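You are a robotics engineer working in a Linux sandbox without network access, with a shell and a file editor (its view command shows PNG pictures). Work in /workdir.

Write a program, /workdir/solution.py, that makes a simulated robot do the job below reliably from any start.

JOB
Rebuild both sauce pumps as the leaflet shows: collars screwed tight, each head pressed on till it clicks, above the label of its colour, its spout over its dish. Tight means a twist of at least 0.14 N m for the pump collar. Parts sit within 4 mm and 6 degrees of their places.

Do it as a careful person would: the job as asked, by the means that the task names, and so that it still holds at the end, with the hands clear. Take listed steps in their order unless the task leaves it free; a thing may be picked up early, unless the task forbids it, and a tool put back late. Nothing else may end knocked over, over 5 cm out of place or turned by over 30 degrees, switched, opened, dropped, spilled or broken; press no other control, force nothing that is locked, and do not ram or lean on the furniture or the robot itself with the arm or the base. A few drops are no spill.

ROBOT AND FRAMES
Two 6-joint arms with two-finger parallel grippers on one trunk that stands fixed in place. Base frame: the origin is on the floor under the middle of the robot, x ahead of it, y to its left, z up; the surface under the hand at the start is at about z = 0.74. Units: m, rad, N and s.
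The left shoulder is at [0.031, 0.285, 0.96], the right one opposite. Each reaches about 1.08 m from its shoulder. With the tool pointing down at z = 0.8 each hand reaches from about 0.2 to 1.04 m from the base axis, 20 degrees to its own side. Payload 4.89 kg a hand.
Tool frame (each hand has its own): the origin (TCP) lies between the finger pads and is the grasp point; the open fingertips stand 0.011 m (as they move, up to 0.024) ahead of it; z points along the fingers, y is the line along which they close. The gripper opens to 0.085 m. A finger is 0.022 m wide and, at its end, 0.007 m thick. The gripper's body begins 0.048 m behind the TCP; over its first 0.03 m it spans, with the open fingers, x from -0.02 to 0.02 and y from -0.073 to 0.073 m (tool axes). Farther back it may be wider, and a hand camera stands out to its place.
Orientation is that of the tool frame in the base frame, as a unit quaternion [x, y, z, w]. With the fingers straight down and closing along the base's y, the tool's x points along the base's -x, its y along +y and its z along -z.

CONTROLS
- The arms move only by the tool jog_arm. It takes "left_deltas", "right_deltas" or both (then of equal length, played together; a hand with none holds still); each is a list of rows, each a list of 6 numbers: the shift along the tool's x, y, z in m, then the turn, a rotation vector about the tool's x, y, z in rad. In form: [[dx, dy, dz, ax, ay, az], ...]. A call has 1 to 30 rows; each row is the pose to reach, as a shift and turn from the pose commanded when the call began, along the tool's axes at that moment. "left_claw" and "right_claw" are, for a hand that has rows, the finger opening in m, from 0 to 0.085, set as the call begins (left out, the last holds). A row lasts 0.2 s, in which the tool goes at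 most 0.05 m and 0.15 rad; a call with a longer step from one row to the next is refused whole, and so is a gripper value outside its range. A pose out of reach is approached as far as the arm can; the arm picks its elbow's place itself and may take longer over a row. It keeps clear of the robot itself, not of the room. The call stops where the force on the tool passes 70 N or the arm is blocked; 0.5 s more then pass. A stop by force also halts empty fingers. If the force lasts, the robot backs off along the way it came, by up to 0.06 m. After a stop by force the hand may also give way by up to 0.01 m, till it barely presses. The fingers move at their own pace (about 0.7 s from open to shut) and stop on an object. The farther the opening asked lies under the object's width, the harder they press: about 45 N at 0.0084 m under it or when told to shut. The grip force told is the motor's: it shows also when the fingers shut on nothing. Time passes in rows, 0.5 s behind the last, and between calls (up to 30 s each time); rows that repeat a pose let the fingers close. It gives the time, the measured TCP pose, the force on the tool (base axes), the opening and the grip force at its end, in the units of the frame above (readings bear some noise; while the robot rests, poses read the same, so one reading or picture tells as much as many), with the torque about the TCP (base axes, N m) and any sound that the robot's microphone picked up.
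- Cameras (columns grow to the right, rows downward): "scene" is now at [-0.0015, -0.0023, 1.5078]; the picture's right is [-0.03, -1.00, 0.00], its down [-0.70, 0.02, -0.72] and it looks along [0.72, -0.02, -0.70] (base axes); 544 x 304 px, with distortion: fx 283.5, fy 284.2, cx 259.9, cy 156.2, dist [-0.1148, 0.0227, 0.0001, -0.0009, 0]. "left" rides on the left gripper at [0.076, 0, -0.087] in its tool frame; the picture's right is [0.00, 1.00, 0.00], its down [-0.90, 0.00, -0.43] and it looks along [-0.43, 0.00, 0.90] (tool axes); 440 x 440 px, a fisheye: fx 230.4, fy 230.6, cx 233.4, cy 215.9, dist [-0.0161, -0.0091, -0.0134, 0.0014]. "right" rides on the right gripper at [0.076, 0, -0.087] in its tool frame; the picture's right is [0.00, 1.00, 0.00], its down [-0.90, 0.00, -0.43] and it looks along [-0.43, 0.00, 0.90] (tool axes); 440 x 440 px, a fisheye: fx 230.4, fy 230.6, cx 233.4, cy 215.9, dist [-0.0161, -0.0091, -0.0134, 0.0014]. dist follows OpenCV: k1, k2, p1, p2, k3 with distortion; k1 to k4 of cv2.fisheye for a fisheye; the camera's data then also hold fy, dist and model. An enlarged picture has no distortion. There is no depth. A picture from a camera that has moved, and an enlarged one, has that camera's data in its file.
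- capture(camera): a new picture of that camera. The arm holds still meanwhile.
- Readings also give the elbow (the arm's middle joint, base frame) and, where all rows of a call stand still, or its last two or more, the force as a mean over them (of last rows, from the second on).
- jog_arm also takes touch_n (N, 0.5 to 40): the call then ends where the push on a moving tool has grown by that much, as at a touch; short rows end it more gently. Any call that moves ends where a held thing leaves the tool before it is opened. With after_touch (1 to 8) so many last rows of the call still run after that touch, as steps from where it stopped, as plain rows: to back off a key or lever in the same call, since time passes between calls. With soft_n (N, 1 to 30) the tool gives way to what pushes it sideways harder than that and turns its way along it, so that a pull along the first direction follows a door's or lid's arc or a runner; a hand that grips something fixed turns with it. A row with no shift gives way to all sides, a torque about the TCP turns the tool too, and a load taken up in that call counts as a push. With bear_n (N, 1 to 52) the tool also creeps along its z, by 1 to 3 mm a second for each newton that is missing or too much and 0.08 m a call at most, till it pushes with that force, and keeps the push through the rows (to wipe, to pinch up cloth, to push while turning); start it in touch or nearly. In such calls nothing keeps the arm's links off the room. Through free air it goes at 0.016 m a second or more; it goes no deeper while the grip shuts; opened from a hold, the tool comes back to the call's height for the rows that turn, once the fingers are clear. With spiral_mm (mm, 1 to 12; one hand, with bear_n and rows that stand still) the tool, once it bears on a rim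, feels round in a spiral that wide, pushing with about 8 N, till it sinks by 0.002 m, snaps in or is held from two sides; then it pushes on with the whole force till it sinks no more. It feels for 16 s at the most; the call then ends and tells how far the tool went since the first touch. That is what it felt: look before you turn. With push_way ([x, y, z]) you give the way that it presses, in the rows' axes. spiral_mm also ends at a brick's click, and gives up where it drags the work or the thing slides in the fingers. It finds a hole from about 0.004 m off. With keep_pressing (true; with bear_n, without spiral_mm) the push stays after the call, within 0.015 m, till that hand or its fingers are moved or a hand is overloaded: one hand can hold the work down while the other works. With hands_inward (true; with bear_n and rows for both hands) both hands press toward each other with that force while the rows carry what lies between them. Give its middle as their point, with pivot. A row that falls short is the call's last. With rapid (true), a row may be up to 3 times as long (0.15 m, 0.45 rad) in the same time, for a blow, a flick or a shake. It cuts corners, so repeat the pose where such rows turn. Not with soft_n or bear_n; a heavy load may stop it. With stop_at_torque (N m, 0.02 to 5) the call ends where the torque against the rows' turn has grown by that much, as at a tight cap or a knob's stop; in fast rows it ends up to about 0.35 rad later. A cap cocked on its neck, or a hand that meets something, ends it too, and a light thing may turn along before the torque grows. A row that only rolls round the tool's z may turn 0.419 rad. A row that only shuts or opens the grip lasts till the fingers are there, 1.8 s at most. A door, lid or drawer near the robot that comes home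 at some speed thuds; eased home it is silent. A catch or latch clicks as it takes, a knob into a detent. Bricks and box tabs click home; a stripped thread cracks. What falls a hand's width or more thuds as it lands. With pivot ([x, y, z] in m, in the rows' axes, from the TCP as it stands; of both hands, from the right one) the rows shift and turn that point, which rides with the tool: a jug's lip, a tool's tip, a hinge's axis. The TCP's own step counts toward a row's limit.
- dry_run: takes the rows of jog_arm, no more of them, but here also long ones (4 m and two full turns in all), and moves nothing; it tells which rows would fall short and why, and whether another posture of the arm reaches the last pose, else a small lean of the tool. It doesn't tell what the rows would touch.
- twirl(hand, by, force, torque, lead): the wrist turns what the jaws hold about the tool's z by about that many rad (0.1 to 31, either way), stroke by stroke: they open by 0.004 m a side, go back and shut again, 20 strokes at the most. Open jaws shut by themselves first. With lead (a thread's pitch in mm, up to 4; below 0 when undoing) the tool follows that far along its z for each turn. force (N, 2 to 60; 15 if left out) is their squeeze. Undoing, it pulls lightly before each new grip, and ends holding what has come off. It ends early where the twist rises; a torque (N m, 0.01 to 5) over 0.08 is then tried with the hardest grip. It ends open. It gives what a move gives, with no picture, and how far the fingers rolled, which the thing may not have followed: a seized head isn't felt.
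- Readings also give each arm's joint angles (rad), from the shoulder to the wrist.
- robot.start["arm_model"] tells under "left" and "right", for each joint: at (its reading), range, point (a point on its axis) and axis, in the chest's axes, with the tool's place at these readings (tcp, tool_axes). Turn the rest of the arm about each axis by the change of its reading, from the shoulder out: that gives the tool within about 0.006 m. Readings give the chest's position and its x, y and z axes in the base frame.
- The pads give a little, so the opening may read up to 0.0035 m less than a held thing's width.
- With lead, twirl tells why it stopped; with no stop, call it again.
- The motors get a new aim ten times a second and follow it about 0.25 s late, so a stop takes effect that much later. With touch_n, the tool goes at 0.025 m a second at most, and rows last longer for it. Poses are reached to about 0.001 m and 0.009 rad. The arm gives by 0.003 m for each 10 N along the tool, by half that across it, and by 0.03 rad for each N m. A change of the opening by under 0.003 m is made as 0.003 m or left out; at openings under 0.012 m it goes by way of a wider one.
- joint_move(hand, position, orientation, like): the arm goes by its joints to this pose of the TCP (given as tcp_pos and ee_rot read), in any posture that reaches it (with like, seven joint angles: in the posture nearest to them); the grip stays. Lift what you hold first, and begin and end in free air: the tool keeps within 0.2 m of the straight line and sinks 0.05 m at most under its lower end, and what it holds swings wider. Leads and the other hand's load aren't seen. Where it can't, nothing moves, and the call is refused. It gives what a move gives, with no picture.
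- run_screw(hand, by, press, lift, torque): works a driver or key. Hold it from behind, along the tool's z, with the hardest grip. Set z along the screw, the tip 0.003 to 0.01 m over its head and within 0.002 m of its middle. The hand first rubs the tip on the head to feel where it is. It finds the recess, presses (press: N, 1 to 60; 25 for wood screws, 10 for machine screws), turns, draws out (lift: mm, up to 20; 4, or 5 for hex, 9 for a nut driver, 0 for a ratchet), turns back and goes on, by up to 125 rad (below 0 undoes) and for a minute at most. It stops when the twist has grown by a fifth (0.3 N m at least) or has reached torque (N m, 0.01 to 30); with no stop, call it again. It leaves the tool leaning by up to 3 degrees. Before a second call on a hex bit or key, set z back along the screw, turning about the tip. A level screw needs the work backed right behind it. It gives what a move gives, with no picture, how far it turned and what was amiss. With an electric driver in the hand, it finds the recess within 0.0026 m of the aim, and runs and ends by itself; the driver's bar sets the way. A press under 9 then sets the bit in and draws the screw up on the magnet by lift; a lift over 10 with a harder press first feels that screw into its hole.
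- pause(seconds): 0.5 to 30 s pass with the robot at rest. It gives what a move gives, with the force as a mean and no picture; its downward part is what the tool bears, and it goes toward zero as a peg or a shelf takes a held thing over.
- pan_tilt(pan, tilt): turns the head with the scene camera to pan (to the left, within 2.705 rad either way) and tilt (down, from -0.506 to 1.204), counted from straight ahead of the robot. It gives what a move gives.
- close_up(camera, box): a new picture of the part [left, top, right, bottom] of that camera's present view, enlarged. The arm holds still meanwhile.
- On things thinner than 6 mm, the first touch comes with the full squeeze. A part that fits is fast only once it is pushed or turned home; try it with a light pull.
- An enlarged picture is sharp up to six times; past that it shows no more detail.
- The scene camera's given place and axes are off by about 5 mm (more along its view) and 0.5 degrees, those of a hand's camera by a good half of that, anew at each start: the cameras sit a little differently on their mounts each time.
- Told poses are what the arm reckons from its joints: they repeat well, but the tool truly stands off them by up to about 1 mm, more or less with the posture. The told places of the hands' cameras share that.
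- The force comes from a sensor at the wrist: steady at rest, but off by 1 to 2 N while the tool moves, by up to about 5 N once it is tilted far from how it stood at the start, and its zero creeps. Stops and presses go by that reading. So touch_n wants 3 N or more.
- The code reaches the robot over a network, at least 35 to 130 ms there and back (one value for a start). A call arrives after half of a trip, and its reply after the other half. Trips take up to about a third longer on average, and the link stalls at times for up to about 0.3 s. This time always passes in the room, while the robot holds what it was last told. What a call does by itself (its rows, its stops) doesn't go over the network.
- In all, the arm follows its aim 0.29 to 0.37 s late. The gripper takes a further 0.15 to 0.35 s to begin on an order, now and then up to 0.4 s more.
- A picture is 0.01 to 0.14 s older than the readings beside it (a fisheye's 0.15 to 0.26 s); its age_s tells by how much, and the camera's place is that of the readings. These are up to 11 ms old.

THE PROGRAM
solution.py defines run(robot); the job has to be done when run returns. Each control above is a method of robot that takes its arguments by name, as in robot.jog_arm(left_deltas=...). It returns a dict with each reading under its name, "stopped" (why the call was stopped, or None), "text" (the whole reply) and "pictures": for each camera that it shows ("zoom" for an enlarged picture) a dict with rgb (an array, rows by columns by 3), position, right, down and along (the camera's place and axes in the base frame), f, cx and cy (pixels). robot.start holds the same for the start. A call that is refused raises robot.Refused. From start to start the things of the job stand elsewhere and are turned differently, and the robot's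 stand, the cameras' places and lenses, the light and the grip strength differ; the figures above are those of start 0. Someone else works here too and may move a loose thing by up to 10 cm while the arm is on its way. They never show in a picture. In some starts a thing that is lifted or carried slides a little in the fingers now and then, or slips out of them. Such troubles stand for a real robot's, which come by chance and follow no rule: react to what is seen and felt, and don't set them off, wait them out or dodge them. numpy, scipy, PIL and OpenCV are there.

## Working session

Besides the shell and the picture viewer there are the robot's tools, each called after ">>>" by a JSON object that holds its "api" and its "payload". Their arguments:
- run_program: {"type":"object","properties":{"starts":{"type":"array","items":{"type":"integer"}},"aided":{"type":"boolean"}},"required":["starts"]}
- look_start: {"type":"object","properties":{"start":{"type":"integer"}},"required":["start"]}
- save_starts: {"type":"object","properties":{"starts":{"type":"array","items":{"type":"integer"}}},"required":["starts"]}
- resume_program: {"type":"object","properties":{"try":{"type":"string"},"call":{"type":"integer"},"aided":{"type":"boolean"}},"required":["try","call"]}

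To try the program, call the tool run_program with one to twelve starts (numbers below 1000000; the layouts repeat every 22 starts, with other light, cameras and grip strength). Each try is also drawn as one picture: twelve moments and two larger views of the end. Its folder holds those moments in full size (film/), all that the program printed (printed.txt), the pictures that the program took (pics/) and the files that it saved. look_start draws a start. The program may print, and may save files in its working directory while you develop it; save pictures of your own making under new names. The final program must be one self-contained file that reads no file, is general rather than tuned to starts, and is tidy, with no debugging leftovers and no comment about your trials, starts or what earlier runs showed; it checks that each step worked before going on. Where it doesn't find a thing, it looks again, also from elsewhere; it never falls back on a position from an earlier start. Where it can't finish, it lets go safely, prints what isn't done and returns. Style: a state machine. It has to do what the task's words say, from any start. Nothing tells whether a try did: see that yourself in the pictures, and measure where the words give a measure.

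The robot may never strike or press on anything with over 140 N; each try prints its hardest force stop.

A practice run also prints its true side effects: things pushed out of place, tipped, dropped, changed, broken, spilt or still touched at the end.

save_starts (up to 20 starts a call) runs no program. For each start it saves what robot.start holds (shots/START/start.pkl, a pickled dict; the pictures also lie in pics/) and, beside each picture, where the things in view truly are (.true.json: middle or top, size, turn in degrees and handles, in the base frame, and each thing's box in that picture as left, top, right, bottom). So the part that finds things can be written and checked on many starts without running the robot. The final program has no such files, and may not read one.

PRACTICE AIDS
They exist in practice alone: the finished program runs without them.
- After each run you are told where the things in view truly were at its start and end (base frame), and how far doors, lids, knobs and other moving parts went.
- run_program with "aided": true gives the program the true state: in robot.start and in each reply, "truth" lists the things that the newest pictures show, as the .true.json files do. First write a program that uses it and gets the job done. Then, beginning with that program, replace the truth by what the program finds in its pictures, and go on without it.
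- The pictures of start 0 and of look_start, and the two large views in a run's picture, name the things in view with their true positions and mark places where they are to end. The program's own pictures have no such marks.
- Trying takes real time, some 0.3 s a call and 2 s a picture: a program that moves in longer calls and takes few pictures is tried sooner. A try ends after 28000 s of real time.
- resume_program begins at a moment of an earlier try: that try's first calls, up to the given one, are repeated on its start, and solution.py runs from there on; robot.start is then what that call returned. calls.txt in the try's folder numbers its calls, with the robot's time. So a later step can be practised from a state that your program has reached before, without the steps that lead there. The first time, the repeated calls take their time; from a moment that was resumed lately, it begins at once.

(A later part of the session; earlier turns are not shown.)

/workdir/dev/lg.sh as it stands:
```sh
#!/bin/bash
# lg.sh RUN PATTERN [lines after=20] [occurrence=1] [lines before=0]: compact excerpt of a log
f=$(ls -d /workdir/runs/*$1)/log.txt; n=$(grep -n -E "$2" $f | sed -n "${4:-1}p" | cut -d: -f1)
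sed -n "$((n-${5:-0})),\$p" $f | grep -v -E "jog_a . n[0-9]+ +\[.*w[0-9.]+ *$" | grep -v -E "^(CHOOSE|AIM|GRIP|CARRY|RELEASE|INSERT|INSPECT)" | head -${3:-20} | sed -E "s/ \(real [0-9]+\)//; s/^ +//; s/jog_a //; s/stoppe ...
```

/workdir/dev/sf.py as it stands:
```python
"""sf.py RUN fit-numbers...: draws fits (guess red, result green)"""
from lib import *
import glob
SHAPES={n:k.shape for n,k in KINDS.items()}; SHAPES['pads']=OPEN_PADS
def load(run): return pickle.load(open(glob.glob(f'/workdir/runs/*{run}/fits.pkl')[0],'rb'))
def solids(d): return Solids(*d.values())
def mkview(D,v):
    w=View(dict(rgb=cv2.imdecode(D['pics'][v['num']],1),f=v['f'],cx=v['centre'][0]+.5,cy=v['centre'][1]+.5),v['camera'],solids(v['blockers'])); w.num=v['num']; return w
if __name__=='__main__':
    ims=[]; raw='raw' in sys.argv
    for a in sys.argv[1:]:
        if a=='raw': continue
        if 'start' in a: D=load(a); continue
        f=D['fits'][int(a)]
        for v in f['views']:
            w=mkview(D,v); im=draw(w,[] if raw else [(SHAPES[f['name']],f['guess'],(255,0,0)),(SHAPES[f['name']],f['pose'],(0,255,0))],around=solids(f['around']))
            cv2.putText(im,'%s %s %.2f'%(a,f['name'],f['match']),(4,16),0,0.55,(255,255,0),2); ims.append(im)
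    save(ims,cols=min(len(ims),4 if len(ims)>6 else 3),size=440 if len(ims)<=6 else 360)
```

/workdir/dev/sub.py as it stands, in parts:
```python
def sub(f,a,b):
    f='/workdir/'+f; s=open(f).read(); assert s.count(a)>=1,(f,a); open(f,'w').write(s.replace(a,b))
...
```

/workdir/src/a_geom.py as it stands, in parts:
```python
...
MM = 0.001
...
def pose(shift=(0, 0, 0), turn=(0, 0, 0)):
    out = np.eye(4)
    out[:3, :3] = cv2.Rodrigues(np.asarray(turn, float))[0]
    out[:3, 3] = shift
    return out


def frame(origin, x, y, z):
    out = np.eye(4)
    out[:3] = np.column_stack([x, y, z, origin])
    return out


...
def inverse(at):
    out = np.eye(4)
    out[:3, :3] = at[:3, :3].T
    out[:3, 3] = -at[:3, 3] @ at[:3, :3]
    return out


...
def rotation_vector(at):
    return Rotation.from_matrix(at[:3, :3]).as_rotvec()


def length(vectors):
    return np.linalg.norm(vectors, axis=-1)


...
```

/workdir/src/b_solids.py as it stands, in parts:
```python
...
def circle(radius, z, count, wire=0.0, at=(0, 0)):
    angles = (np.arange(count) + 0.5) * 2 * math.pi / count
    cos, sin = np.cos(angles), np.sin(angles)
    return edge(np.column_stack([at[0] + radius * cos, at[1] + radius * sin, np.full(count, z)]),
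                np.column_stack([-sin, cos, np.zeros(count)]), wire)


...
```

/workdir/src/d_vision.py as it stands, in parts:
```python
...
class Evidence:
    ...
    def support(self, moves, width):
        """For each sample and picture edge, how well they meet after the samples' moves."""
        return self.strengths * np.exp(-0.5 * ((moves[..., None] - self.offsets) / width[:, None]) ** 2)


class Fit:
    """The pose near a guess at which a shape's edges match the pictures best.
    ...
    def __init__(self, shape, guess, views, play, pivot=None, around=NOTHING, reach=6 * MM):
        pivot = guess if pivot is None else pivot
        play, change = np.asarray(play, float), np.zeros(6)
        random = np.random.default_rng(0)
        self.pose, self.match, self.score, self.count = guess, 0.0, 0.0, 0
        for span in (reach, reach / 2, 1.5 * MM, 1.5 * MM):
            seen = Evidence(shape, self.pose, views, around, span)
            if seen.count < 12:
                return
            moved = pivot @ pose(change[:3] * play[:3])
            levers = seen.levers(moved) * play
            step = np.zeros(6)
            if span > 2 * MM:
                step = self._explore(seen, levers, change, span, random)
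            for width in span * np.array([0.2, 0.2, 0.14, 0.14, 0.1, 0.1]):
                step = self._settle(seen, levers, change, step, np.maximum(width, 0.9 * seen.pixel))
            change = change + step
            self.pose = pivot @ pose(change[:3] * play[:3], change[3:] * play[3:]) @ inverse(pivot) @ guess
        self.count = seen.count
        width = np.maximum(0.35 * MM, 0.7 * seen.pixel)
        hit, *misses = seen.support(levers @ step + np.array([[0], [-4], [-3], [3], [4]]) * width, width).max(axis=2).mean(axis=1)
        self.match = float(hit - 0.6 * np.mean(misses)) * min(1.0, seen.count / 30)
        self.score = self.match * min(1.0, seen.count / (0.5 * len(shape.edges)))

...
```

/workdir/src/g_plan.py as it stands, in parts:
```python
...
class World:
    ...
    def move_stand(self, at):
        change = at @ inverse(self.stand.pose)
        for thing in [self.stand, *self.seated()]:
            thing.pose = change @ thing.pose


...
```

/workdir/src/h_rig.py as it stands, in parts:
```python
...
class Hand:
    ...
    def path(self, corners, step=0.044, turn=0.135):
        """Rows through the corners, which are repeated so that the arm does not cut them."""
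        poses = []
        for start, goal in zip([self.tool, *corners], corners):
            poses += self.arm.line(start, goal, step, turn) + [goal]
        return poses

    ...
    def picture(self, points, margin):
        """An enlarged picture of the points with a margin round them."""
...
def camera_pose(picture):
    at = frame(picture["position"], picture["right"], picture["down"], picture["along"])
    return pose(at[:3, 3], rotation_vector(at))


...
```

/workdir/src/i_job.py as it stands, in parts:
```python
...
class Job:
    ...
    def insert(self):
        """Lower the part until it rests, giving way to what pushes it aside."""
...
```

```bash
cd /workdir && W=200 dev/lg.sh 015_start10 TROUBLE 14 1 8; echo; grep -E "^APPROACH|TROUBLE" runs/015_start10/log.txt | sed -E 's/ \(real [0-9]+\)//; s/ pump//' | cut -c1-150 | head -70
```

```text
#42 46s r n1 {0.032} [752.5 -14.6 846.9] F [4.5 0.1 -0.2] w32.0  
fit5 stand [45] m0.41 n118 d [-3.6 -0.5 0.2] [-0.0 -0.0 0.2] at [810.5 -10.4 0.6] err[-22.9 -0.4 1.1] yaw 94.5/95.0 tilt 0.5/0
READ_LABELS 48s 
fit6 stand [47] m0.20 n211 d [2.6 -0.6 -1.2] [-0.0 0.0 -0.1] at [813.1 -11.0 -0.5] err[-20.3 -1.0 -0.0] yaw 94.4/95.0 tilt 0.5/0
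!! TROUBLE Trouble('the stand is not where it was')
RECOVER 54s stand right pitch 0 at [811 -10 741] -> None [809 -9 740]
#48 56s pause r n0 {'seconds': 1.0} [859.8 -21.7 989.2] F [-0.4 0.2 0.2] w31.7  
#49 57s r n1 {0.032} [859.8 -21.7 989.2] F [-0.6 0.1 0.1] w31.7  
SURVEY 57s 
stand [832 -10 793] 0.53; leaflet [1152 43 873] 0.73; left rack [792 355 757] 0.48; right rack [792 -355 757] 0.47; lid [946 -211 753] 0.67; lid [885 189 753] 0.65; red head [656 -356 763] 0.51; barre
APPROACH 79s dish right pitch 0 at [674 -130 740] -> None [620 -155 740]
#78 102s r n1 {0.064} [674.1 -129.6 816.3] F [0.0 0.6 0.0] w64.7  
fit7 dish [79] m0.80 n112 d [-0.2 -0.0 0.1] [-0.0 -0.0 0.0] at [674.2 -130.0 -0.0] err[0.2 1.0 0.5] yaw 0.0/26.0 tilt 0.1/0
#80 105s r n9 {t6.0} [674.3 -129.9 766.8] F [-0.1 0.4 0.4] w64.7  

APPROACH 18s stand right pitch 0 at [899 -9 740] -> None [809 -9 740] cost 0.22
  !! TROUBLE Trouble('the stand is not where it was')
APPROACH 79s dish right pitch 0 at [674 -130 740] -> None [620 -155 740] cost 0.11
APPROACH 120s stand right pitch 0 at [832 -10 741] -> None [802 -10 741] cost 0.09
APPROACH 141s dish left pitch 0 at [707 179 739] -> dish of the right [869 51 753] cost 0.48
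APPROACH 176s dish right pitch 0 at [620 -156 740] -> dish of the left [879 -61 752] cost 0.51
APPROACH 209s lid left pitch 0 at [885 189 740] -> lid of the left [776 -69 838] cost 0.19
APPROACH 238s lid right pitch 0 at [946 -212 740] -> lid of the right [768 42 838] cost 0.45
APPROACH 267s barrel left pitch 0 at [844 500 740] -> barrel of the right [766 43 761] cost 0.06
APPROACH 298s barrel right pitch 0 at [673 -465 740] -> barrel of the left [775 -69 761] cost 0.03
APPROACH 327s ball left pitch 0 at [625 287 741] -> ball of the right [766 43 767] cost 0.81
APPROACH 357s ball right pitch 0 at [775 -192 739] -> ball of the left [775 -69 767] cost 1.07
APPROACH 388s spring right pitch 0 at [785 -467 740] -> spring of the left [775 -69 785] cost 0.42
APPROACH 412s spring left pitch -10 at [987 334 740] -> spring of the right [766 43 785] cost 0.60
APPROACH 441s piston right pitch 0 at [936 -336 741] -> piston of the left [775 -69 835] cost 0.15
  !! TROUBLE Trouble('the right arm was stopped: stopped in row 4 (right hand): the held thing left the tool; the commanded pose is now the measured o
APPROACH 480s piston left pitch 60 at [845 271 752] -> None [650 160 740] cost 3.06
APPROACH 497s piston left pitch -74 at [843 270 753] -> None [674 197 753] cost 3.41
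APPROACH 518s piston left pitch -74 at [675 197 753] -> None [674 197 753] cost 3.39
APPROACH 533s piston left pitch -74 at [675 197 755] -> None [674 197 753] cost 3.39
APPROACH 548s piston left pitch -74 at [674 196 755] -> None [674 197 753] cost 3.39
APPROACH 562s piston left pitch -74 at [674 197 755] -> None [674 197 753] cost 3.39
APPROACH 577s piston left pitch -74 at [675 197 755] -> None [674 197 754] cost 3.39
APPROACH 592s piston left pitch -74 at [674 197 755] -> None [674 197 754] cost 3.39
APPROACH 606s piston left pitch -74 at [674 197 754] -> None [674 197 754] cost 3.39
  !! TROUBLE Trouble('the left arm was stopped: stopped in row 3 (left hand): the held thing left the tool; the commanded pose is now the measured one
APPROACH 639s piston right pitch -109 at [939 -321 753] -> None [659 -162 753] cost 4.53
APPROACH 668s piston right pitch -74 at [661 -161 754] -> None [659 -162 753] cost 3.38
APPROACH 684s piston right pitch -74 at [655 -165 754] -> None [659 -162 753] cost 3.38
APPROACH 698s piston right pitch -74 at [663 -160 755] -> None [659 -162 753] cost 3.38
APPROACH 713s piston right pitch -74 at [659 -162 755] -> None [659 -162 753] cost 3.38
APPROACH 728s piston right pitch -74 at [665 -159 755] -> None [659 -162 753] cost 3.38
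APPROACH 742s piston right pitch -74 at [658 -163 755] -> None [659 -162 753] cost 3.38
APPROACH 757s piston right pitch -74 at [659 -163 754] -> None [659 -162 754] cost 3.38
APPROACH 772s piston right pitch -60 at [659 -162 755] -> None [635 -125 740] cost 3.08
APPROACH 774s piston right pitch -74 at [659 -161 755] -> None [659 -162 754] cost 3.38
APPROACH 789s piston right pitch -74 at [659 -162 754] -> None [659 -162 754] cost 3.38
APPROACH 803s piston right pitch -60 at [659 -162 755] -> None [635 -125 740] cost 3.08
APPROACH 805s piston right pitch -74 at [659 -162 755] -> None [659 -162 754] cost 3.38
APPROACH 820s piston right pitch -74 at [659 -163 755] -> None [659 -162 753] cost 3.38
APPROACH 835s piston right pitch -74 at [660 -162 755] -> None [659 -162 753] cost 3.38
APPROACH 849s piston right pitch -74 at [659 -162 755] -> None [659 -162 753] cost 3.38
APPROACH 864s piston right pitch -74 at [659 -162 755] -> None [659 -162 753] cost 3.38
APPROACH 878s piston right pitch -74 at [659 -162 755] -> None [659 -162 753] cost 3.38
APPROACH 893s piston right pitch -74 at [659 -162 755] -> None [659 -162 753] cost 3.38
  !! TROUBLE Trouble('the right arm was stopped: stopped in row 3 (right hand): the held thing left the tool; the commanded pose is now the measured o
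APPROACH 924s piston left pitch -40 at [665 175 752] -> None [650 160 740] cost 2.49
APPROACH 942s piston left pitch 74 at [665 176 754] -> None [695 160 753] cost 3.33
APPROACH 962s piston left pitch 74 at [694 166 754] -> None [695 160 753] cost 3.30
APPROACH 977s piston left pitch 74 at [694 171 754] -> None [695 160 753] cost 3.30
  !! TROUBLE Trouble('the left arm was stopped: stopped in row 3 (left hand): the held thing left the tool; the commanded pose is now the measured one
APPROACH 1010s piston left pitch 60 at [676 161 753] -> None [665 160 740] cost 3.05
APPROACH 1025s piston right pitch 74 at [675 163 754] -> None [704 181 753] cost 3.30
APPROACH 1048s piston right pitch 74 at [704 181 754] -> None [704 181 753] cost 3.29
APPROACH 1063s piston right pitch 74 at [704 182 754] -> None [704 181 753] cost 3.29
APPROACH 1077s piston right pitch 74 at [704 181 754] -> None [704 181 753] cost 3.29
APPROACH 1092s piston right pitch 74 at [704 182 754] -> None [704 181 753] cost 3.29
APPROACH 1107s piston right pitch 74 at [705 182 754] -> None [704 181 753] cost 3.29
  !! TROUBLE Trouble('the right arm was stopped: stopped in row 3 (right hand): the held thing left the tool; the commanded pose is now the measured o
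APPROACH 1140s piston right pitch -50 at [658 -159 752] -> None [635 -125 740] cost 2.76
APPROACH 1174s piston right pitch 0 at [635 -125 741] -> piston of the left [776 -70 837] cost 0.01
APPROACH 1194s piston left pitch 60 at [702 181 752] -> None [650 160 740] cost 3.07
APPROACH 1203s piston right pitch 74 at [702 178 754] -> None [689 181 753] cost 3.79
APPROACH 1225s piston right pitch 74 at [689 181 754] -> None [689 181 753] cost 3.79
APPROACH 1240s piston right pitch 74 at [686 185 754] -> None [689 181 753] cost 3.79
APPROACH 1254s piston left pitch 74 at [691 178 754] -> None [694 160 753] cost 3.81
APPROACH 1277s piston left pitch 74 at [694 159 754] -> None [695 160 753] cost 3.79
APPROACH 1292s piston left pitch 74 at [695 164 754] -> None [695 160 753] cost 3.80
APPROACH 1306s piston left pitch 74 at [695 160 754] -> None [695 160 753] cost 3.79
APPROACH 1321s piston left pitch 74 at [694 159 754] -> None [695 160 753] cost 3.79
```

```bash
cd /workdir && W=200 dev/lg.sh 015_start5 TROUBLE 12 1 6; echo; W=200 dev/lg.sh 015_start5 TROUBLE 14 2 9; echo;  grep -E "^APPROACH|TROUBLE" runs/015_start5/log.txt | sed -E 's/ \(real [0-9]+\)//; s/ pump//' | cut -c1-130 | tail -22
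```

```text
#378 632s l n8 {t6.0} [628.4 -156.0 766.8] F [-0.1 -0.8 0.1] w23.5  
#379 634s l n1 {0.0} [628.2 -156.7 766.8] F [-0.2 -0.7 0.2] w11.5  
#381 640s l n23  [631.9 -114.2 841.6] F [1.2 1.6 -0.4] w0.0 stopped in row 23 (left hand): the held thing left the tool; 
!! TROUBLE Trouble('the left arm was stopped: stopped in row 23 (left hand): the held thing left the tool; the commanded pose is now the measured one')
RECOVER 640s piston left pitch -60 at [673 -88 752] -> None [650 -125 740]
#382 642s pause r n0 {'seconds': 1.0} [448.9 -619.8 1119.8] F [0.0 0.7 1.0] w34.3  
#383 643s l n1 {0.024} [631.9 -114.2 841.6] F [1.1 1.4 -0.5] w24.0  
SURVEY 643s 
stand [810 37 792] 0.50; dish [750 100 760] 0.54; dish [738 -12 760] 0.51; lid [850 89 851] 0.67; lid [841 -22 851] 0.65; barrel [851 89 822] 0.56; barrel [839 -22 822] 0.54; ball [851 90 775] 0.50; b
APPROACH 664s piston right pitch 10 at [648 -123 740] -> piston of the right [840 -22 835]
#409 672s r n1 {0.024} [897.0 -31.2 1064.0] F [0.3 0.3 1.0] w24.5  
fit157 piston [412] m0.63 n126 d [-0.7 0.1 0.8] [0.1 0.0 0.0] at [647.0 -123.3 0.3] err[-0.0 -0.3 -0.2] yaw 0.0/-84.0 tilt 0.0/0

APPROACH 953s cream head left pitch 0 at [646 430 739] -> cream head of the left [852 89 917]
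#487 954s l n1 {0.052000000000000005} [451.8 621.5 1119.2] F [-0.2 0.2 0.7] w52.8  
fit189 cream head [490] m0.52 n109 d [-0.4 0.2 0.3] [0.1 -0.6 -0.0] at [646.1 430.6 -0.4] err[0.2 -0.5 0.0] yaw -20.1/-21.0 tilt 1.6/0
#491 965s l n9 {t6.0} [645.1 431.0 793.2] F [0.3 0.9 0.8] w52.8  
#492 967s l n1 {0.0} [645.2 431.0 793.2] F [0.2 0.6 0.8] w39.6  
#493 969s l n3  [645.4 431.1 828.5] F [0.1 0.7 0.4] w27.6 stopped in row 3 (left hand): the held thing left the tool;  
!! TROUBLE Trouble('the left arm was stopped: stopped in row 3 (left hand): the held thing left the tool; the commanded pose is now the measured one')
RECOVER 969s cream head left pitch 0 at [646 431 740] -> cream head of the left [852 89 917]
#494 970s pause r n0 {'seconds': 1.0} [449.5 -620.3 1118.5] F [0.5 0.7 0.6] w52.1  ['heard: thud, thud']
#495 972s l n1 {0.052000000000000005} [645.4 431.1 828.5] F [-0.2 0.6 0.2] w52.3  
SURVEY 972s 
stand [810 37 792] 0.50; dish [750 100 760] 0.54; dish [738 -12 760] 0.51; lid [850 89 851] 0.67; lid [840 -22 851] 0.65; barrel [851 89 822] 0.56; barrel [838 -23 822] 0.54; ball [851 89 775] 0.50; b
!! TROUBLE Trouble('there is no way to fit the cream head of the left')
RECOVER 991s 

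APPROACH 802s collar right pitch -10 at [648 -7 739] -> collar of the right [840 -22 878] cost 0.43
APPROACH 831s collar right pitch 0 at [838 -24 878] -> collar of the right [838 -24 878] cost 0.72
APPROACH 912s red head right pitch -10 at [635 100 740] -> red head of the right [840 -22 917] cost 0.40
APPROACH 953s cream head left pitch 0 at [646 430 739] -> cream head of the left [852 89 917] cost 0.40
  !! TROUBLE Trouble('the left arm was stopped: stopped in row 3 (left hand): the held thing left the tool; the commanded pose is 
  !! TROUBLE Trouble('there is no way to fit the cream head of the left')
  !! TROUBLE Trouble('there is no way to fit the cream head of the left')
  !! TROUBLE Trouble('there is no way to fit the cream head of the left')
APPROACH 1096s cream head left pitch -90 at [669 4 752] -> None [612 96 751] cost 3.01
  !! TROUBLE Trouble('the cream head is not where it was')
APPROACH 1148s cream head left pitch -20 at [586 671 752] -> cream head of the left [852 89 916] cost 0.74
  !! TROUBLE Trouble('the cream head is not where it was')
  !! TROUBLE Trouble('there is no way to fit the cream head of the left')
APPROACH 1225s cream head left pitch -74 at [678 97 751] -> None [682 51 751] cost 2.61
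  !! TROUBLE Trouble('the cream head is not where it was')
APPROACH 1274s cream head left pitch -20 at [708 490 752] -> None [635 70 740] cost 1.42
  !! TROUBLE Trouble('the cream head is not where it was')
  !! TROUBLE Trouble('there is no way to fit the cream head of the left')
APPROACH 1359s cream head left pitch -20 at [562 672 754] -> cream head of the left [853 89 917] cost 0.86
  !! TROUBLE Trouble('the cream head is not where it was')
APPROACH 1403s cream head right pitch -30 at [662 -338 758] -> cream head of the left [852 90 917] cost 0.98
  !! TROUBLE Trouble('the cream head is not where it was')
```

```bash
cd /workdir && for s in 0 7 13; do echo "== $s"; W=190 dev/lg.sh 015_start$s TROUBLE 22 1 16; done
```

```text
== 0
CALIBRATE 0s 
fit0 pads [2, 3, 7, 8] m0.81 n304 d [0.2 3.4 -0.9] [0.0 -0.1 -0.2] at [-2.6 0.1 -742.2] 
fit1 pads [2, 3, 7, 8] m0.82 n304 d [0.1 -0.0 -0.0] [0.1 0.3 -0.0] at [-2.6 0.0 -742.2] 
fit2 pads [4, 5, 9, 10] m0.82 n304 d [-0.4 -1.7 1.0] [0.1 0.1 0.3] at [1.2 -0.4 -738.3] 
fit3 pads [4, 5, 9, 10] m0.83 n304 d [-0.0 0.0 0.0] [-0.0 0.1 0.1] at [1.2 -0.4 -738.3] 
SURVEY 5s 
stand [827 -39 792] 0.55; leaflet [1175 -96 872] 0.44; left rack [791 304 757] 0.46; right rack [791 -404 757] 0.47; lid [971 196 754] 0.67; lid [942 -293 753] 0.67; red head [631 -332 763] 
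APPROACH 20s collar left pitch -10 at [667 -46 739] -> None [650 505 740]
#35 32s l n1 {0.054000000000000006} [871.4 619.3 1063.9] F [-0.3 -0.2 0.3] w54.2  
fit4 collar [38] m0.67 n141 d [-0.1 0.3 0.7] [0.1 0.0 0.0] at [666.8 -46.2 0.1] err[-0.2 0.8 0.6] yaw -0.0/-62.0 tilt 0.2/0
#39 46s l n9 {t6.0} [664.2 -46.5 765.2] F [-0.4 0.4 0.6] w54.2  
#40 48s l n1 {0.0} [664.3 -46.5 765.8] F [-0.9 0.4 1.7] w0.0  
!! TROUBLE Trouble('the collar is not in the fingers')
RECOVER 48s collar left pitch -10 at [667 -46 740] -> None [650 505 740]
#41 49s pause r n0 {'seconds': 1.0} [449.8 -620.0 1121.4] F [-0.1 -0.3 0.3] w85.1  
#42 51s l n1 {0.054000000000000006} [664.0 -46.3 765.3] F [-0.4 -0.4 0.7] w53.9  
SURVEY 52s 
stand [826 -39 793] 0.58; leaflet [1172 -96 873] 0.78; left rack [791 304 757] 0.48; right rack [792 -405 757] 0.49; lid [972 196 753] 0.74; lid [942 -293 753] 0.68; red head [631 -333 763] 
APPROACH 73s stand right pitch 0 at [826 -39 740] -> None [786 -29 740]
#69 84s r n1 {0.032} [895.4 -32.0 1064.7] F [1.3 -1.1 1.7] w31.8  
fit5 stand [72] m0.71 n146 d [0.5 0.1 -0.1] [-0.0 -0.0 0.2] at [826.8 -39.2 0.1] err[-0.2 -0.1 0.6] yaw 84.7/85.0 tilt 0.1/0
#73 93s r n9 {t6.0} [816.4 -38.4 845.3] F [0.0 -0.1 0.7] w31.8  
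== 7
fit53 lid [144] m0.50 n133 d [-1.4 -0.4 -0.3] [0.0 -0.0 -0.2] at [846.9 41.2 97.7] err[0.9 0.2 -0.3] yaw -88.8/-89.0 tilt 2.7/0
fit54 barrel [146] m0.52 n105 d [0.5 0.0 0.1] [-0.0 -0.1 0.4] at [846.7 40.5 136.2] err[0.7 -0.1 -0.8] yaw 1.5/-100.0 tilt 0.4/0
fit55 barrel [146] m0.52 n105 d [0.6 0.0 -0.1] [-0.0 -0.1 0.2] at [846.7 40.5 136.4] err[0.6 -0.2 -0.6] yaw 1.6/-100.0 tilt 0.4/0
fit56 barrel [146] m0.51 n105 d [0.7 0.0 -0.1] [-0.0 -0.2 0.3] at [846.6 40.5 136.4] err[0.5 -0.1 -0.6] yaw 1.5/-100.0 tilt 0.4/0
fit57 lid [144, 146] m0.46 n191 d [0.2 0.1 -0.2] [-0.0 -0.0 -0.0] at [847.0 41.0 97.8] err[1.0 0.0 -0.2] yaw -88.9/-89.0 tilt 4.6/0
#147 260s l n15 {t6.0} [845.4 40.8 895.7] F [-0.9 -0.2 2.1] w29.3 TOUCH
#148 262s l n5 {t6.0} [845.1 41.8 895.8] F [-0.1 -0.3 2.3] w29.3 TOUCH
#149 264s l n5 {t6.0} [844.5 41.9 895.7] F [-0.5 -0.5 2.4] w29.3 TOUCH
#150 265s l n5 {t6.0} [844.2 42.0 895.8] F [0.4 0.7 2.7] w29.3 TOUCH
!! TROUBLE Trouble('the barrel does not go down')
RECOVER 267s barrel left pitch -10 at [633 181 740] -> barrel of the left [847 41 761]
#152 269s pause r n0 {'seconds': 1.0} [450.4 -619.9 1119.6] F [-0.5 0.3 0.3] w42.3  
fit58 barrel [154] m0.58 n106 d [0.5 -0.0 0.0] [0.0 -0.1 0.6] at [633.2 180.7 22.0] err[0.9 -0.3 -1.0] yaw 7.1/-94.0 tilt 0.3/0
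fit59 barrel [154] m0.59 n105 d [0.7 -0.0 -0.2] [-0.0 -0.2 0.5] at [633.2 180.7 22.2] err[0.9 -0.3 -0.8] yaw 7.1/-94.0 tilt 0.4/0
fit60 barrel [154] m0.59 n105 d [0.7 -0.0 -0.2] [-0.0 -0.2 0.4] at [633.2 180.7 22.2] err[0.8 -0.3 -0.8] yaw 7.2/-94.0 tilt 0.4/0
#155 275s l n6 {t6.0} [632.3 181.3 860.9] F [0.2 0.3 2.3] w29.3 TOUCH
#156 276s l n1 {0.041999999999999996} [632.2 181.3 860.9] F [0.0 0.7 1.0] w42.0  
fit61 barrel [158] m0.46 n133 d [-0.2 0.0 0.4] [-0.1 -0.0 -1.4] at [633.3 181.7 -0.2] err[0.3 -0.3 -0.2] yaw 6.1/-94.0 tilt 0.2/0
APPROACH 278s barrel left pitch -10 at [633 182 740] -> barrel of the left [846 40 760]
fit62 barrel [160] m0.62 n131 d [0.4 -0.5 -0.2] [-0.1 -0.1 -9.5] at [633.6 181.2 -0.4] err[0.7 -0.6 -0.4] yaw -3.4/-94.0 tilt 0.2/0
#161 286s l n11 {t6.0} [633.6 180.3 861.0] F [-0.7 -0.5 1.4] w42.0  
#162 288s l n1 {0.0} [633.6 180.2 861.2] F [-0.5 -0.6 1.3] w29.6  
== 13
#74 102s l n1 {0.032} [798.6 108.2 845.8] F [0.0 0.2 0.4] w31.6  
fit17 stand [76] m0.70 n146 d [0.0 -0.2 0.5] [0.0 0.0 0.2] at [810.6 109.6 -0.9] err[0.6 0.7 -0.4] yaw 95.8/96.0 tilt 1.0/0
READ_LABELS 103s 
fit18 stand [78] m0.48 n208 d [-0.7 0.5 0.3] [0.0 0.1 0.4] at [809.9 110.2 -0.6] err[0.0 1.2 -0.1] yaw 96.2/96.0 tilt 0.9/0
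APPROACH 109s dish left pitch 0 at [684 -158 739] -> dish of the right [870 173 752]
#81 130s l n1 {0.064} [683.7 -157.6 814.4] F [0.0 0.4 0.3] w64.8  
fit19 dish [82] m0.83 n112 d [-0.5 0.3 -0.2] [0.0 0.0 0.0] at [683.3 -157.3 -1.4] err[0.3 -0.3 -0.9] yaw -0.0/93.0 tilt 0.1/0
#83 133s l n9 {t6.0} [682.7 -156.8 765.8] F [0.2 -0.3 0.5] w64.4  
#84 135s l n1 {0.0} [683.4 -156.8 765.8] F [-0.4 0.3 -0.1] w0.0  
!! TROUBLE Trouble('the dish is not in the fingers')
RECOVER 135s dish left pitch 0 at [683 -157 739] -> dish of the right [870 173 752]
#85 136s pause r n0 {'seconds': 1.0} [450.4 -620.9 1120.1] F [-0.1 -0.5 0.0] w85.3  
#86 138s l n1 {0.064} [683.4 -156.8 765.7] F [-0.3 0.3 0.1] w64.0  
SURVEY 140s 
stand [810 110 792] 0.56; leaflet [1160 117 873] 0.77; left rack [792 405 757] 0.45; right rack [793 -304 757] 0.46; lid [969 369 752] 0.74; lid [750 -464 752] 0.62; red head [963 -340 764] 
APPROACH 161s dish left pitch 0 at [735 -106 740] -> dish of the right [870 173 751]
fit20 dish [115] m0.81 n112 d [-0.5 0.4 -0.7] [0.1 -0.0 0.0] at [734.4 -105.9 -1.1] err[0.4 0.1 -0.6] yaw -0.0/94.0 tilt 0.0/0
#116 193s l n9 {t6.0} [734.3 -105.7 765.0] F [0.1 0.4 0.1] w64.0  
#117 195s l n1 {0.0} [734.3 -105.6 765.4] F [-0.4 0.4 -0.1] w51.9  
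fit21 stand [120] m0.41 n161 d [-1.0 0.7 -0.6] [-0.1 -0.0 -0.1] at [809.0 109.1 -0.8] err[-0.1 0.1 -0.3] yaw 95.7/96.0 tilt 0.1/0
fit22 dish [122] m0.74 n100 d [0.2 0.0 0.2] [-0.1 0.0 -0.0] at [869.1 171.3 116.8] err[0.1 0.3 -0.7] yaw 5.6/100.0 tilt 0.2/0
fit23 dish [122] m0.75 n100 d [0.2 0.0 0.2] [-0.1 0.0 -0.0] at [869.1 171.3 116.8] err[0.1 0.3 -0.7] yaw 5.6/100.0 tilt 0.2/0
```

```bash
cd /workdir && grep -n "barrel" runs/015_start7/log.txt | sed -n 2,5p | cut -c1-190; grep -h -E "fit[0-9]+ barrel" runs/015_start*/log.txt | python3 -c "
import sys,re,numpy as np
e=[]
for l in sys.stdin:
    m=re.search(r'm([0-9.]+) .*yaw (\S+)/(\S+) tilt (\S+)/',l)
    if m and float(m[4])<10: e.append((float(m[2])-float(m[3])+45)%90-45)
e=np.abs(e); print(len(e), np.histogram(e,[0,1,2,3,5,8,15,46])[0])
"; cd dev && OMP_NUM_THREADS=1 python3 sf.py 015_start7 40 54 62 && cat fs.py
```

```text
131:APPROACH 176s (real 208) barrel right pitch 0 at [655 -339 740] -> barrel of the right pump [850 -72 761] cost 0.35
135:    fit35 barrel [110] m0.56 n130 d [-0.6 0.1 0.1] [-0.1 0.1 0.4] at [654.5 -338.9 0.3] err[0.4 0.1 0.3] yaw 61.2/-119.0 tilt 0.1/0
145:    fit37 barrel [117] m0.59 n104 d [0.5 -0.0 0.6] [-0.2 0.0 0.2] at [849.3 -71.9 135.2] err[0.2 0.2 0.2] yaw 91.2/-89.0 tilt 0.2/0
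146:    fit38 barrel [117] m0.59 n104 d [0.4 -0.0 0.6] [-0.2 0.0 0.2] at [849.3 -71.9 135.1] err[0.2 0.2 0.1] yaw 91.2/-89.0 tilt 0.2/0
199 [186   0   0   0   3  10   0]
"""fit statistics by state and kind over runs"""
from sf import *
import collections
S=collections.defaultdict(list)
for r in sorted(sum((glob.glob(f'/workdir/runs/{a}*/fits.pkl') for a in sys.argv[1:]),[])):
    for i,f in enumerate(pickle.load(open(r,'rb'))['fits']): S[f['state'],f['name']].append((f['match'],r.split('/')[-2].replace('_start',':'),i))
for k in sorted(S):
    v=sorted(S[k]); print('%-22s n%-3d med %.2f  low:'%(' '.join(k),len(v),v[len(v)//2][0]),' '.join('%.2f(%s#%d)'%x for x in v[:3] if x[0]<0.36))
```

View /workdir/pics/m.png

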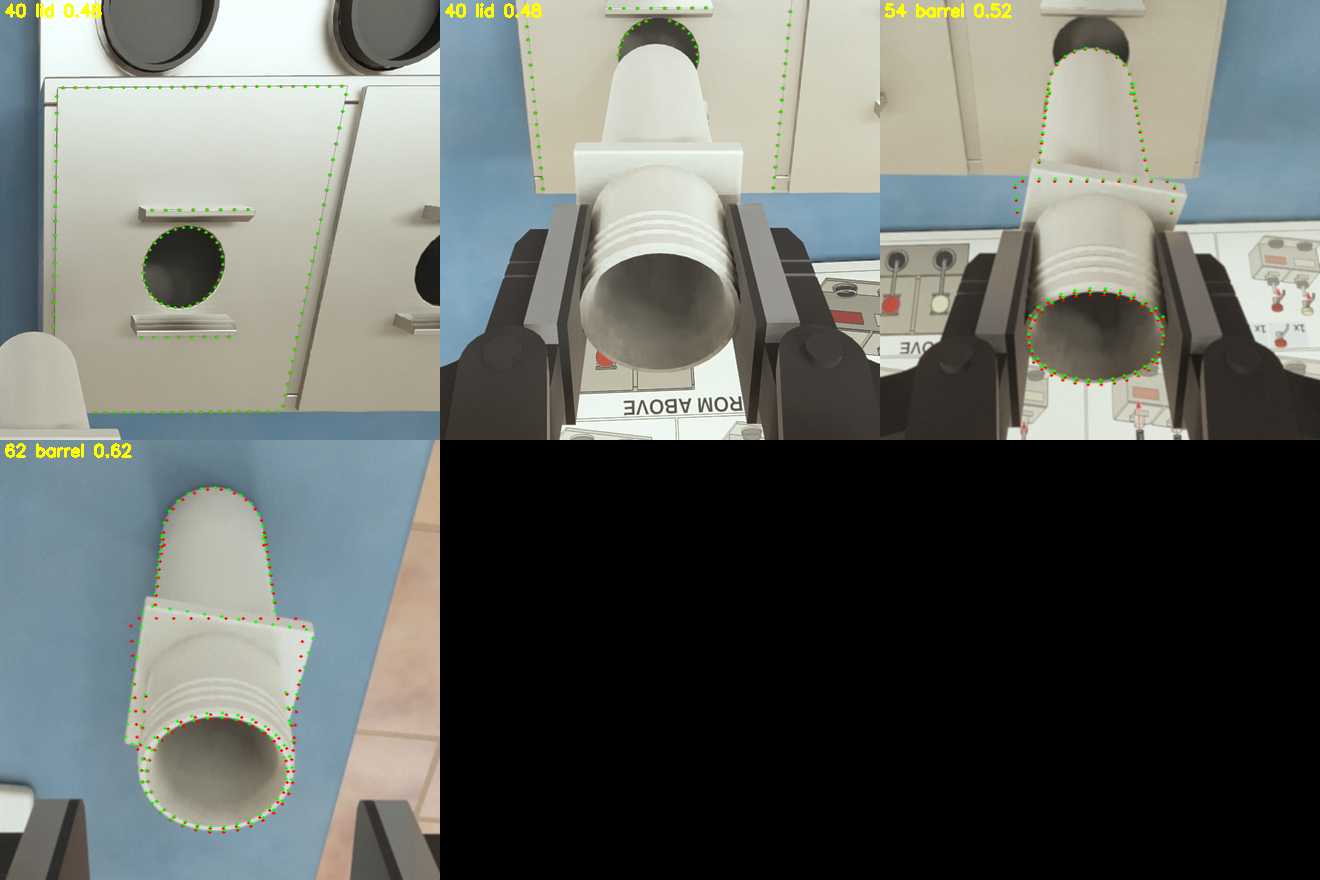

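```bash
cd /workdir && cp -r src bak/src3 && cat dev/sub.py dev/lib.py | head -60 && python3 - <<'P'
import sys; sys.path.insert(0,'dev')
from sub import *
sub('src/a_geom.py','''def length(vectors):''','''def rigid(at):
    """The pose with its rounding errors taken out."""
    return pose(at[:3, 3], rotation_vector(at))


def length(vectors):''')
sub('src/h_rig.py','''    at = frame(picture["position"], picture["right"], picture["down"], picture["along"])
    return pose(at[:3, 3], rotation_vector(at))''','''    return rigid(frame(picture["position"], picture["right"], picture["down"], picture["along"]))''')
sub('src/g_plan.py','thing.pose = change @ thing.pose','thing.pose = rigid(change @ thing.pose)')
sub('src/d_vision.py','self.pose = pivot @ pose(change[:3] * play[:3], change[3:] * play[3:]) @ inverse(pivot) @ guess','self.pose = rigid(pivot @ pose(change[:3] * play[:3], change[3:] * play[3:]) @ inverse(pivot) @ guess)')
sub('src/d_vision.py','''        hit, *misses = seen.support(levers @ step + np.array([[0], [-4], [-3], [3], [4]]) * width, width).max(axis=2).mean(axis=1)
        self.match = float(hit - 0.6 * np.mean(misses)) * min(1.0, seen.count / 30)
''','''        hits, *misses = seen.support(levers @ step + np.array([[0], [-4], [-3], [3], [4]]) * width, width).max(axis=2)
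        hits -= 0.6 * np.mean(misses, axis=0)
        across = np.linalg.svd(seen.normals, full_matrices=False)[2][:2]
        facing = (seen.normals @ across.T @ circle(1 / MM, 0, 16)[:8, :2].T) ** 4
        weakest = ((hits @ facing + 4 * hits.mean()) / (facing.sum(axis=0) + 4)).min()
        self.all, self.weakest = float(hits.mean()), float(weakest)
        self.match = float(hits.mean()) * min(1.0, seen.count / 30)
''')
P
cat > dev/dirm.py <<'P'
from sf import *
import collections
rng=np.random.default_rng(0); T=collections.defaultdict(list); F=collections.defaultdict(list)
for r in ['015_start%d'%i for i in (0,5,6,7,12,13)]+['014_start1','014_start3','014_start4']:
    D=load(r)
    for i,f in enumerate(D['fits']):
        if f['name']=='pads' or f['match']<0.3 or f['state'] not in('approach','inspect','carry','slide','read_labels'): continue
        vs=[mkview(D,v) for v in f['views']]; ar=solids(f['around']); sh=SHAPES[f['name']]
        g=Fit(sh,f['guess'],vs,f['play'],f['pivot'],ar,f['reach'])
        if g.count: T[f['name']].append((g.all,g.weakest,r,i))
        if f['state']=='inspect' and f['name'] not in('lid',): continue
        d=pose(f['pose'][:3,rng.integers(2)]*(1,1,0)*rng.choice([-1,1])*rng.uniform(.014,.04))
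        g=Fit(sh,d@f['pose'],vs,f['play'],d@f['pivot'],ar,f['reach'])
        if g.count>30 and length(g.pose[:3,3]-f['pose'][:3,3])>.004: F[f['name']].append((g.all,g.weakest))
for k in T:
    t=np.array([x[:2] for x in T[k]]); f=np.array(F[k])
    print('%-10s true n%d all min %.2f'%(k,len(t),t[:,0].min()),'weakest',np.sort(t[:,1])[:4].round(2),'| false n%d all'%len(f),np.sort(f[:,0])[-3:].round(2),'weakest',np.sort(f[:,1])[-3:].round(2))
P
cd dev && OMP_NUM_THREADS=1 python3 dirm.py
```

```text
def sub(f,a,b):
    f='/workdir/'+f; s=open(f).read(); assert s.count(a)>=1,(f,a); open(f,'w').write(s.replace(a,b))
def between(f,a,b,new):
    f='/workdir/'+f; s=open(f).read(); i=s.index(a); j=s.index(b,i) if b else len(s); open(f,'w').write(s[:i]+new+s[j:])
import glob,sys,time,pickle
sys.path.insert(0,'/workdir/dev'); sys.path.insert(0,'/workdir')
from v import *
for _f in sorted(glob.glob('/workdir/src/*.py')): exec(compile(open(_f).read().replace('self.edges = np.concatenate(edges)','self.edges = np.concatenate(edges); self.groups = np.repeat(np.arange(len(edges)),[len(e) for e in edges])'),_f,'exec'))
np.set_printoptions(precision=2,suppress=True,linewidth=170)
def told(z):
    R=np.column_stack([z['right'],z['down'],z['along']]); U,_,Vt=np.linalg.svd(R); T=np.eye(4); T[:3,:3]=U@Vt; T[:3,3]=z['position']; return T
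def draw(view,items,scale=1,around=None):
    im=np.clip(np.exp(view.image)-12,0,255).astype(np.uint8)
    im=cv2.resize(im,None,fx=scale,fy=scale,interpolation=cv2.INTER_CUBIC)
    for shape,at,col in items:
        rows,p,t,n=view.outline(shape,at,around or NOTHING)
        for u in view.project(p): cv2.circle(im,tuple(int(round(x*16)) for x in (u+0.5)*scale-0.5),int(16*0.9),col,-1,cv2.LINE_AA,4)
    return im
_CAL=pickle.load(open('/workdir/dev/calibf.pkl','rb'))
def E_of(i,h): p=_CAL[i,h]; return pose(p[:3]*MM,p[3:6]*1e-3)
def mount_of(V,h):
    M=np.array([inverse(z['tool'])@told(z) for z in V if z['hand']==h]); T=np.eye(4); T[:3,3]=M[:,:3,3].mean(0); T[:3,:3]=Rotation.from_matrix(M[:,:3,:3]).mean().as_matrix(); return T
def cview(i,z): return View(z,told(z)@E_of(i,z['hand']))
def ortho(view,at,xr,yr,res,grid=5,gain=1):
    xs=np.arange(xr[0],xr[1],res); ys=np.arange(yr[1],yr[0],-res); X,Y=np.meshgrid(xs,ys)
    P=place(at,np.stack([X,Y,0*X],-1)*MM)
    im=np.clip((np.exp(view.sample(view.image,P))-12)*gain,0,255).astype(np.uint8); ov=im.copy()
    for k in range(int(np.ceil(xr[0]/grid)),int(xr[1]/grid)+1): c=int(round((k*grid-xr[0])/res)); cv2.line(ov,(c,0),(c,len(ys)),(255,255,0),1)
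    for k in range(int(np.ceil(yr[0]/grid)),int(yr[1]/grid)+1): c=int(round((yr[1]-k*grid)/res)); cv2.line(ov,(0,c),(len(xs),c),(255,255,0),1)
    im=cv2.addWeighted(im,0.8,ov,0.2,0)
    for k in range(int(np.ceil(xr[0]/grid)),int(xr[1]/grid)+1):
        if k%2==0: cv2.putText(im,str(k*grid),(int((k*grid-xr[0])/res)-8,10),0,0.35,(255,0,0),1)
    for k in range(int(np.ceil(yr[0]/grid)),int(yr[1]/grid)+1):
        if k%2==0: cv2.putText(im,str(k*grid),(0,int((yr[1]-k*grid)/res)+3),0,0.35,(255,0,0),1)
    return im
import lay
def truth_of(i,V=None):
    out={}
    for t in lay.things(i)+[t for z in (V or views(i)) for t in z['truth']]:
        k=next((k for k in out if k[0]==t['name'] and length(np.subtract(k[1],t['centre']))<0.01),(t['name'],tuple(t['centre']))); out[k]=t
    return list(out.values())

SH={'drip dish':(DISH,(0,0,8.5)),'pump lid':(LID,(0,0,13)),'pump barrel':(BARREL,(0,0,61)),'valve ball':(BALL,(0,0,8)),'pump spring':(SPRING,(0,0,25)),'pump piston':(PISTON,(0,0,44.5)),'pump collar':(COLLAR,(0,0,8.5)),'red pump head':(RED_HEAD,(0,-42,23)),'cream pump head':(CREAM_HEAD,(0,-42,23)),'twin pump stand':(STAND,(0,0,52.5))}
def true_pose(t):
    """only for upright things"""
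    T=pose((*t['centre'][:2],t['foot_top_z'][0]))@turn_z(math.radians(t['yaw'])); c=SH[t['name']][1]
    return T@pose((-c[0]*MM,-c[1]*MM,0))
collar     true n69 all min 0.53 weakest [0.42 0.42 0.44 0.44] | false n38 all [0.14 0.15 0.18] weakest [0.09 0.1  0.1 ]
stand      true n75 all min 0.40 weakest [0.32 0.34 0.35 0.35] | false n75 all [0.44 0.51 0.53] weakest [0.29 0.31 0.32]
dish       true n41 all min 0.70 weakest [0.67 0.69 0.69 0.7 ] | false n21 all [0.13 0.15 0.15] weakest [0.1  0.12 0.12]
lid        true n59 all min 0.38 weakest [0.31 0.34 0.35 0.35] | false n59 all [0.32 0.32 0.33] weakest [0.21 0.21 0.24]
barrel     true n98 all min 0.40 weakest [0.35 0.38 0.41 0.42] | false n76 all [0.2  0.2  0.21] weakest [0.11 0.12 0.15]
ball       true n30 all min 0.30 weakest [0.26 0.28 0.29 0.3 ] | false n10 all [0.09 0.11 0.13] weakest [0.05 0.05 0.08]
spring     true n35 all min 0.31 weakest [0.24 0.29 0.35 0.4 ] | false n20 all [0.22 0.22 0.24] weakest [0.17 0.2  0.21]
piston     true n96 all min 0.37 weakest [0.31 0.32 0.33 0.34] | false n45 all [0.21 0.23 0.29] weakest [0.15 0.16 0.24]
red head   true n20 all min 0.48 weakest [0.45 0.45 0.5  0.5 ] | false n11 all [0.23 0.26 0.27] weakest [0.15 0.16 0.2 ]
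cream head true n23 all min 0.40 weakest [0.3  0.33 0.34 0.38] | false n13 all [0.19 0.2  0.21] weakest [0.12 0.14 0.15]
```

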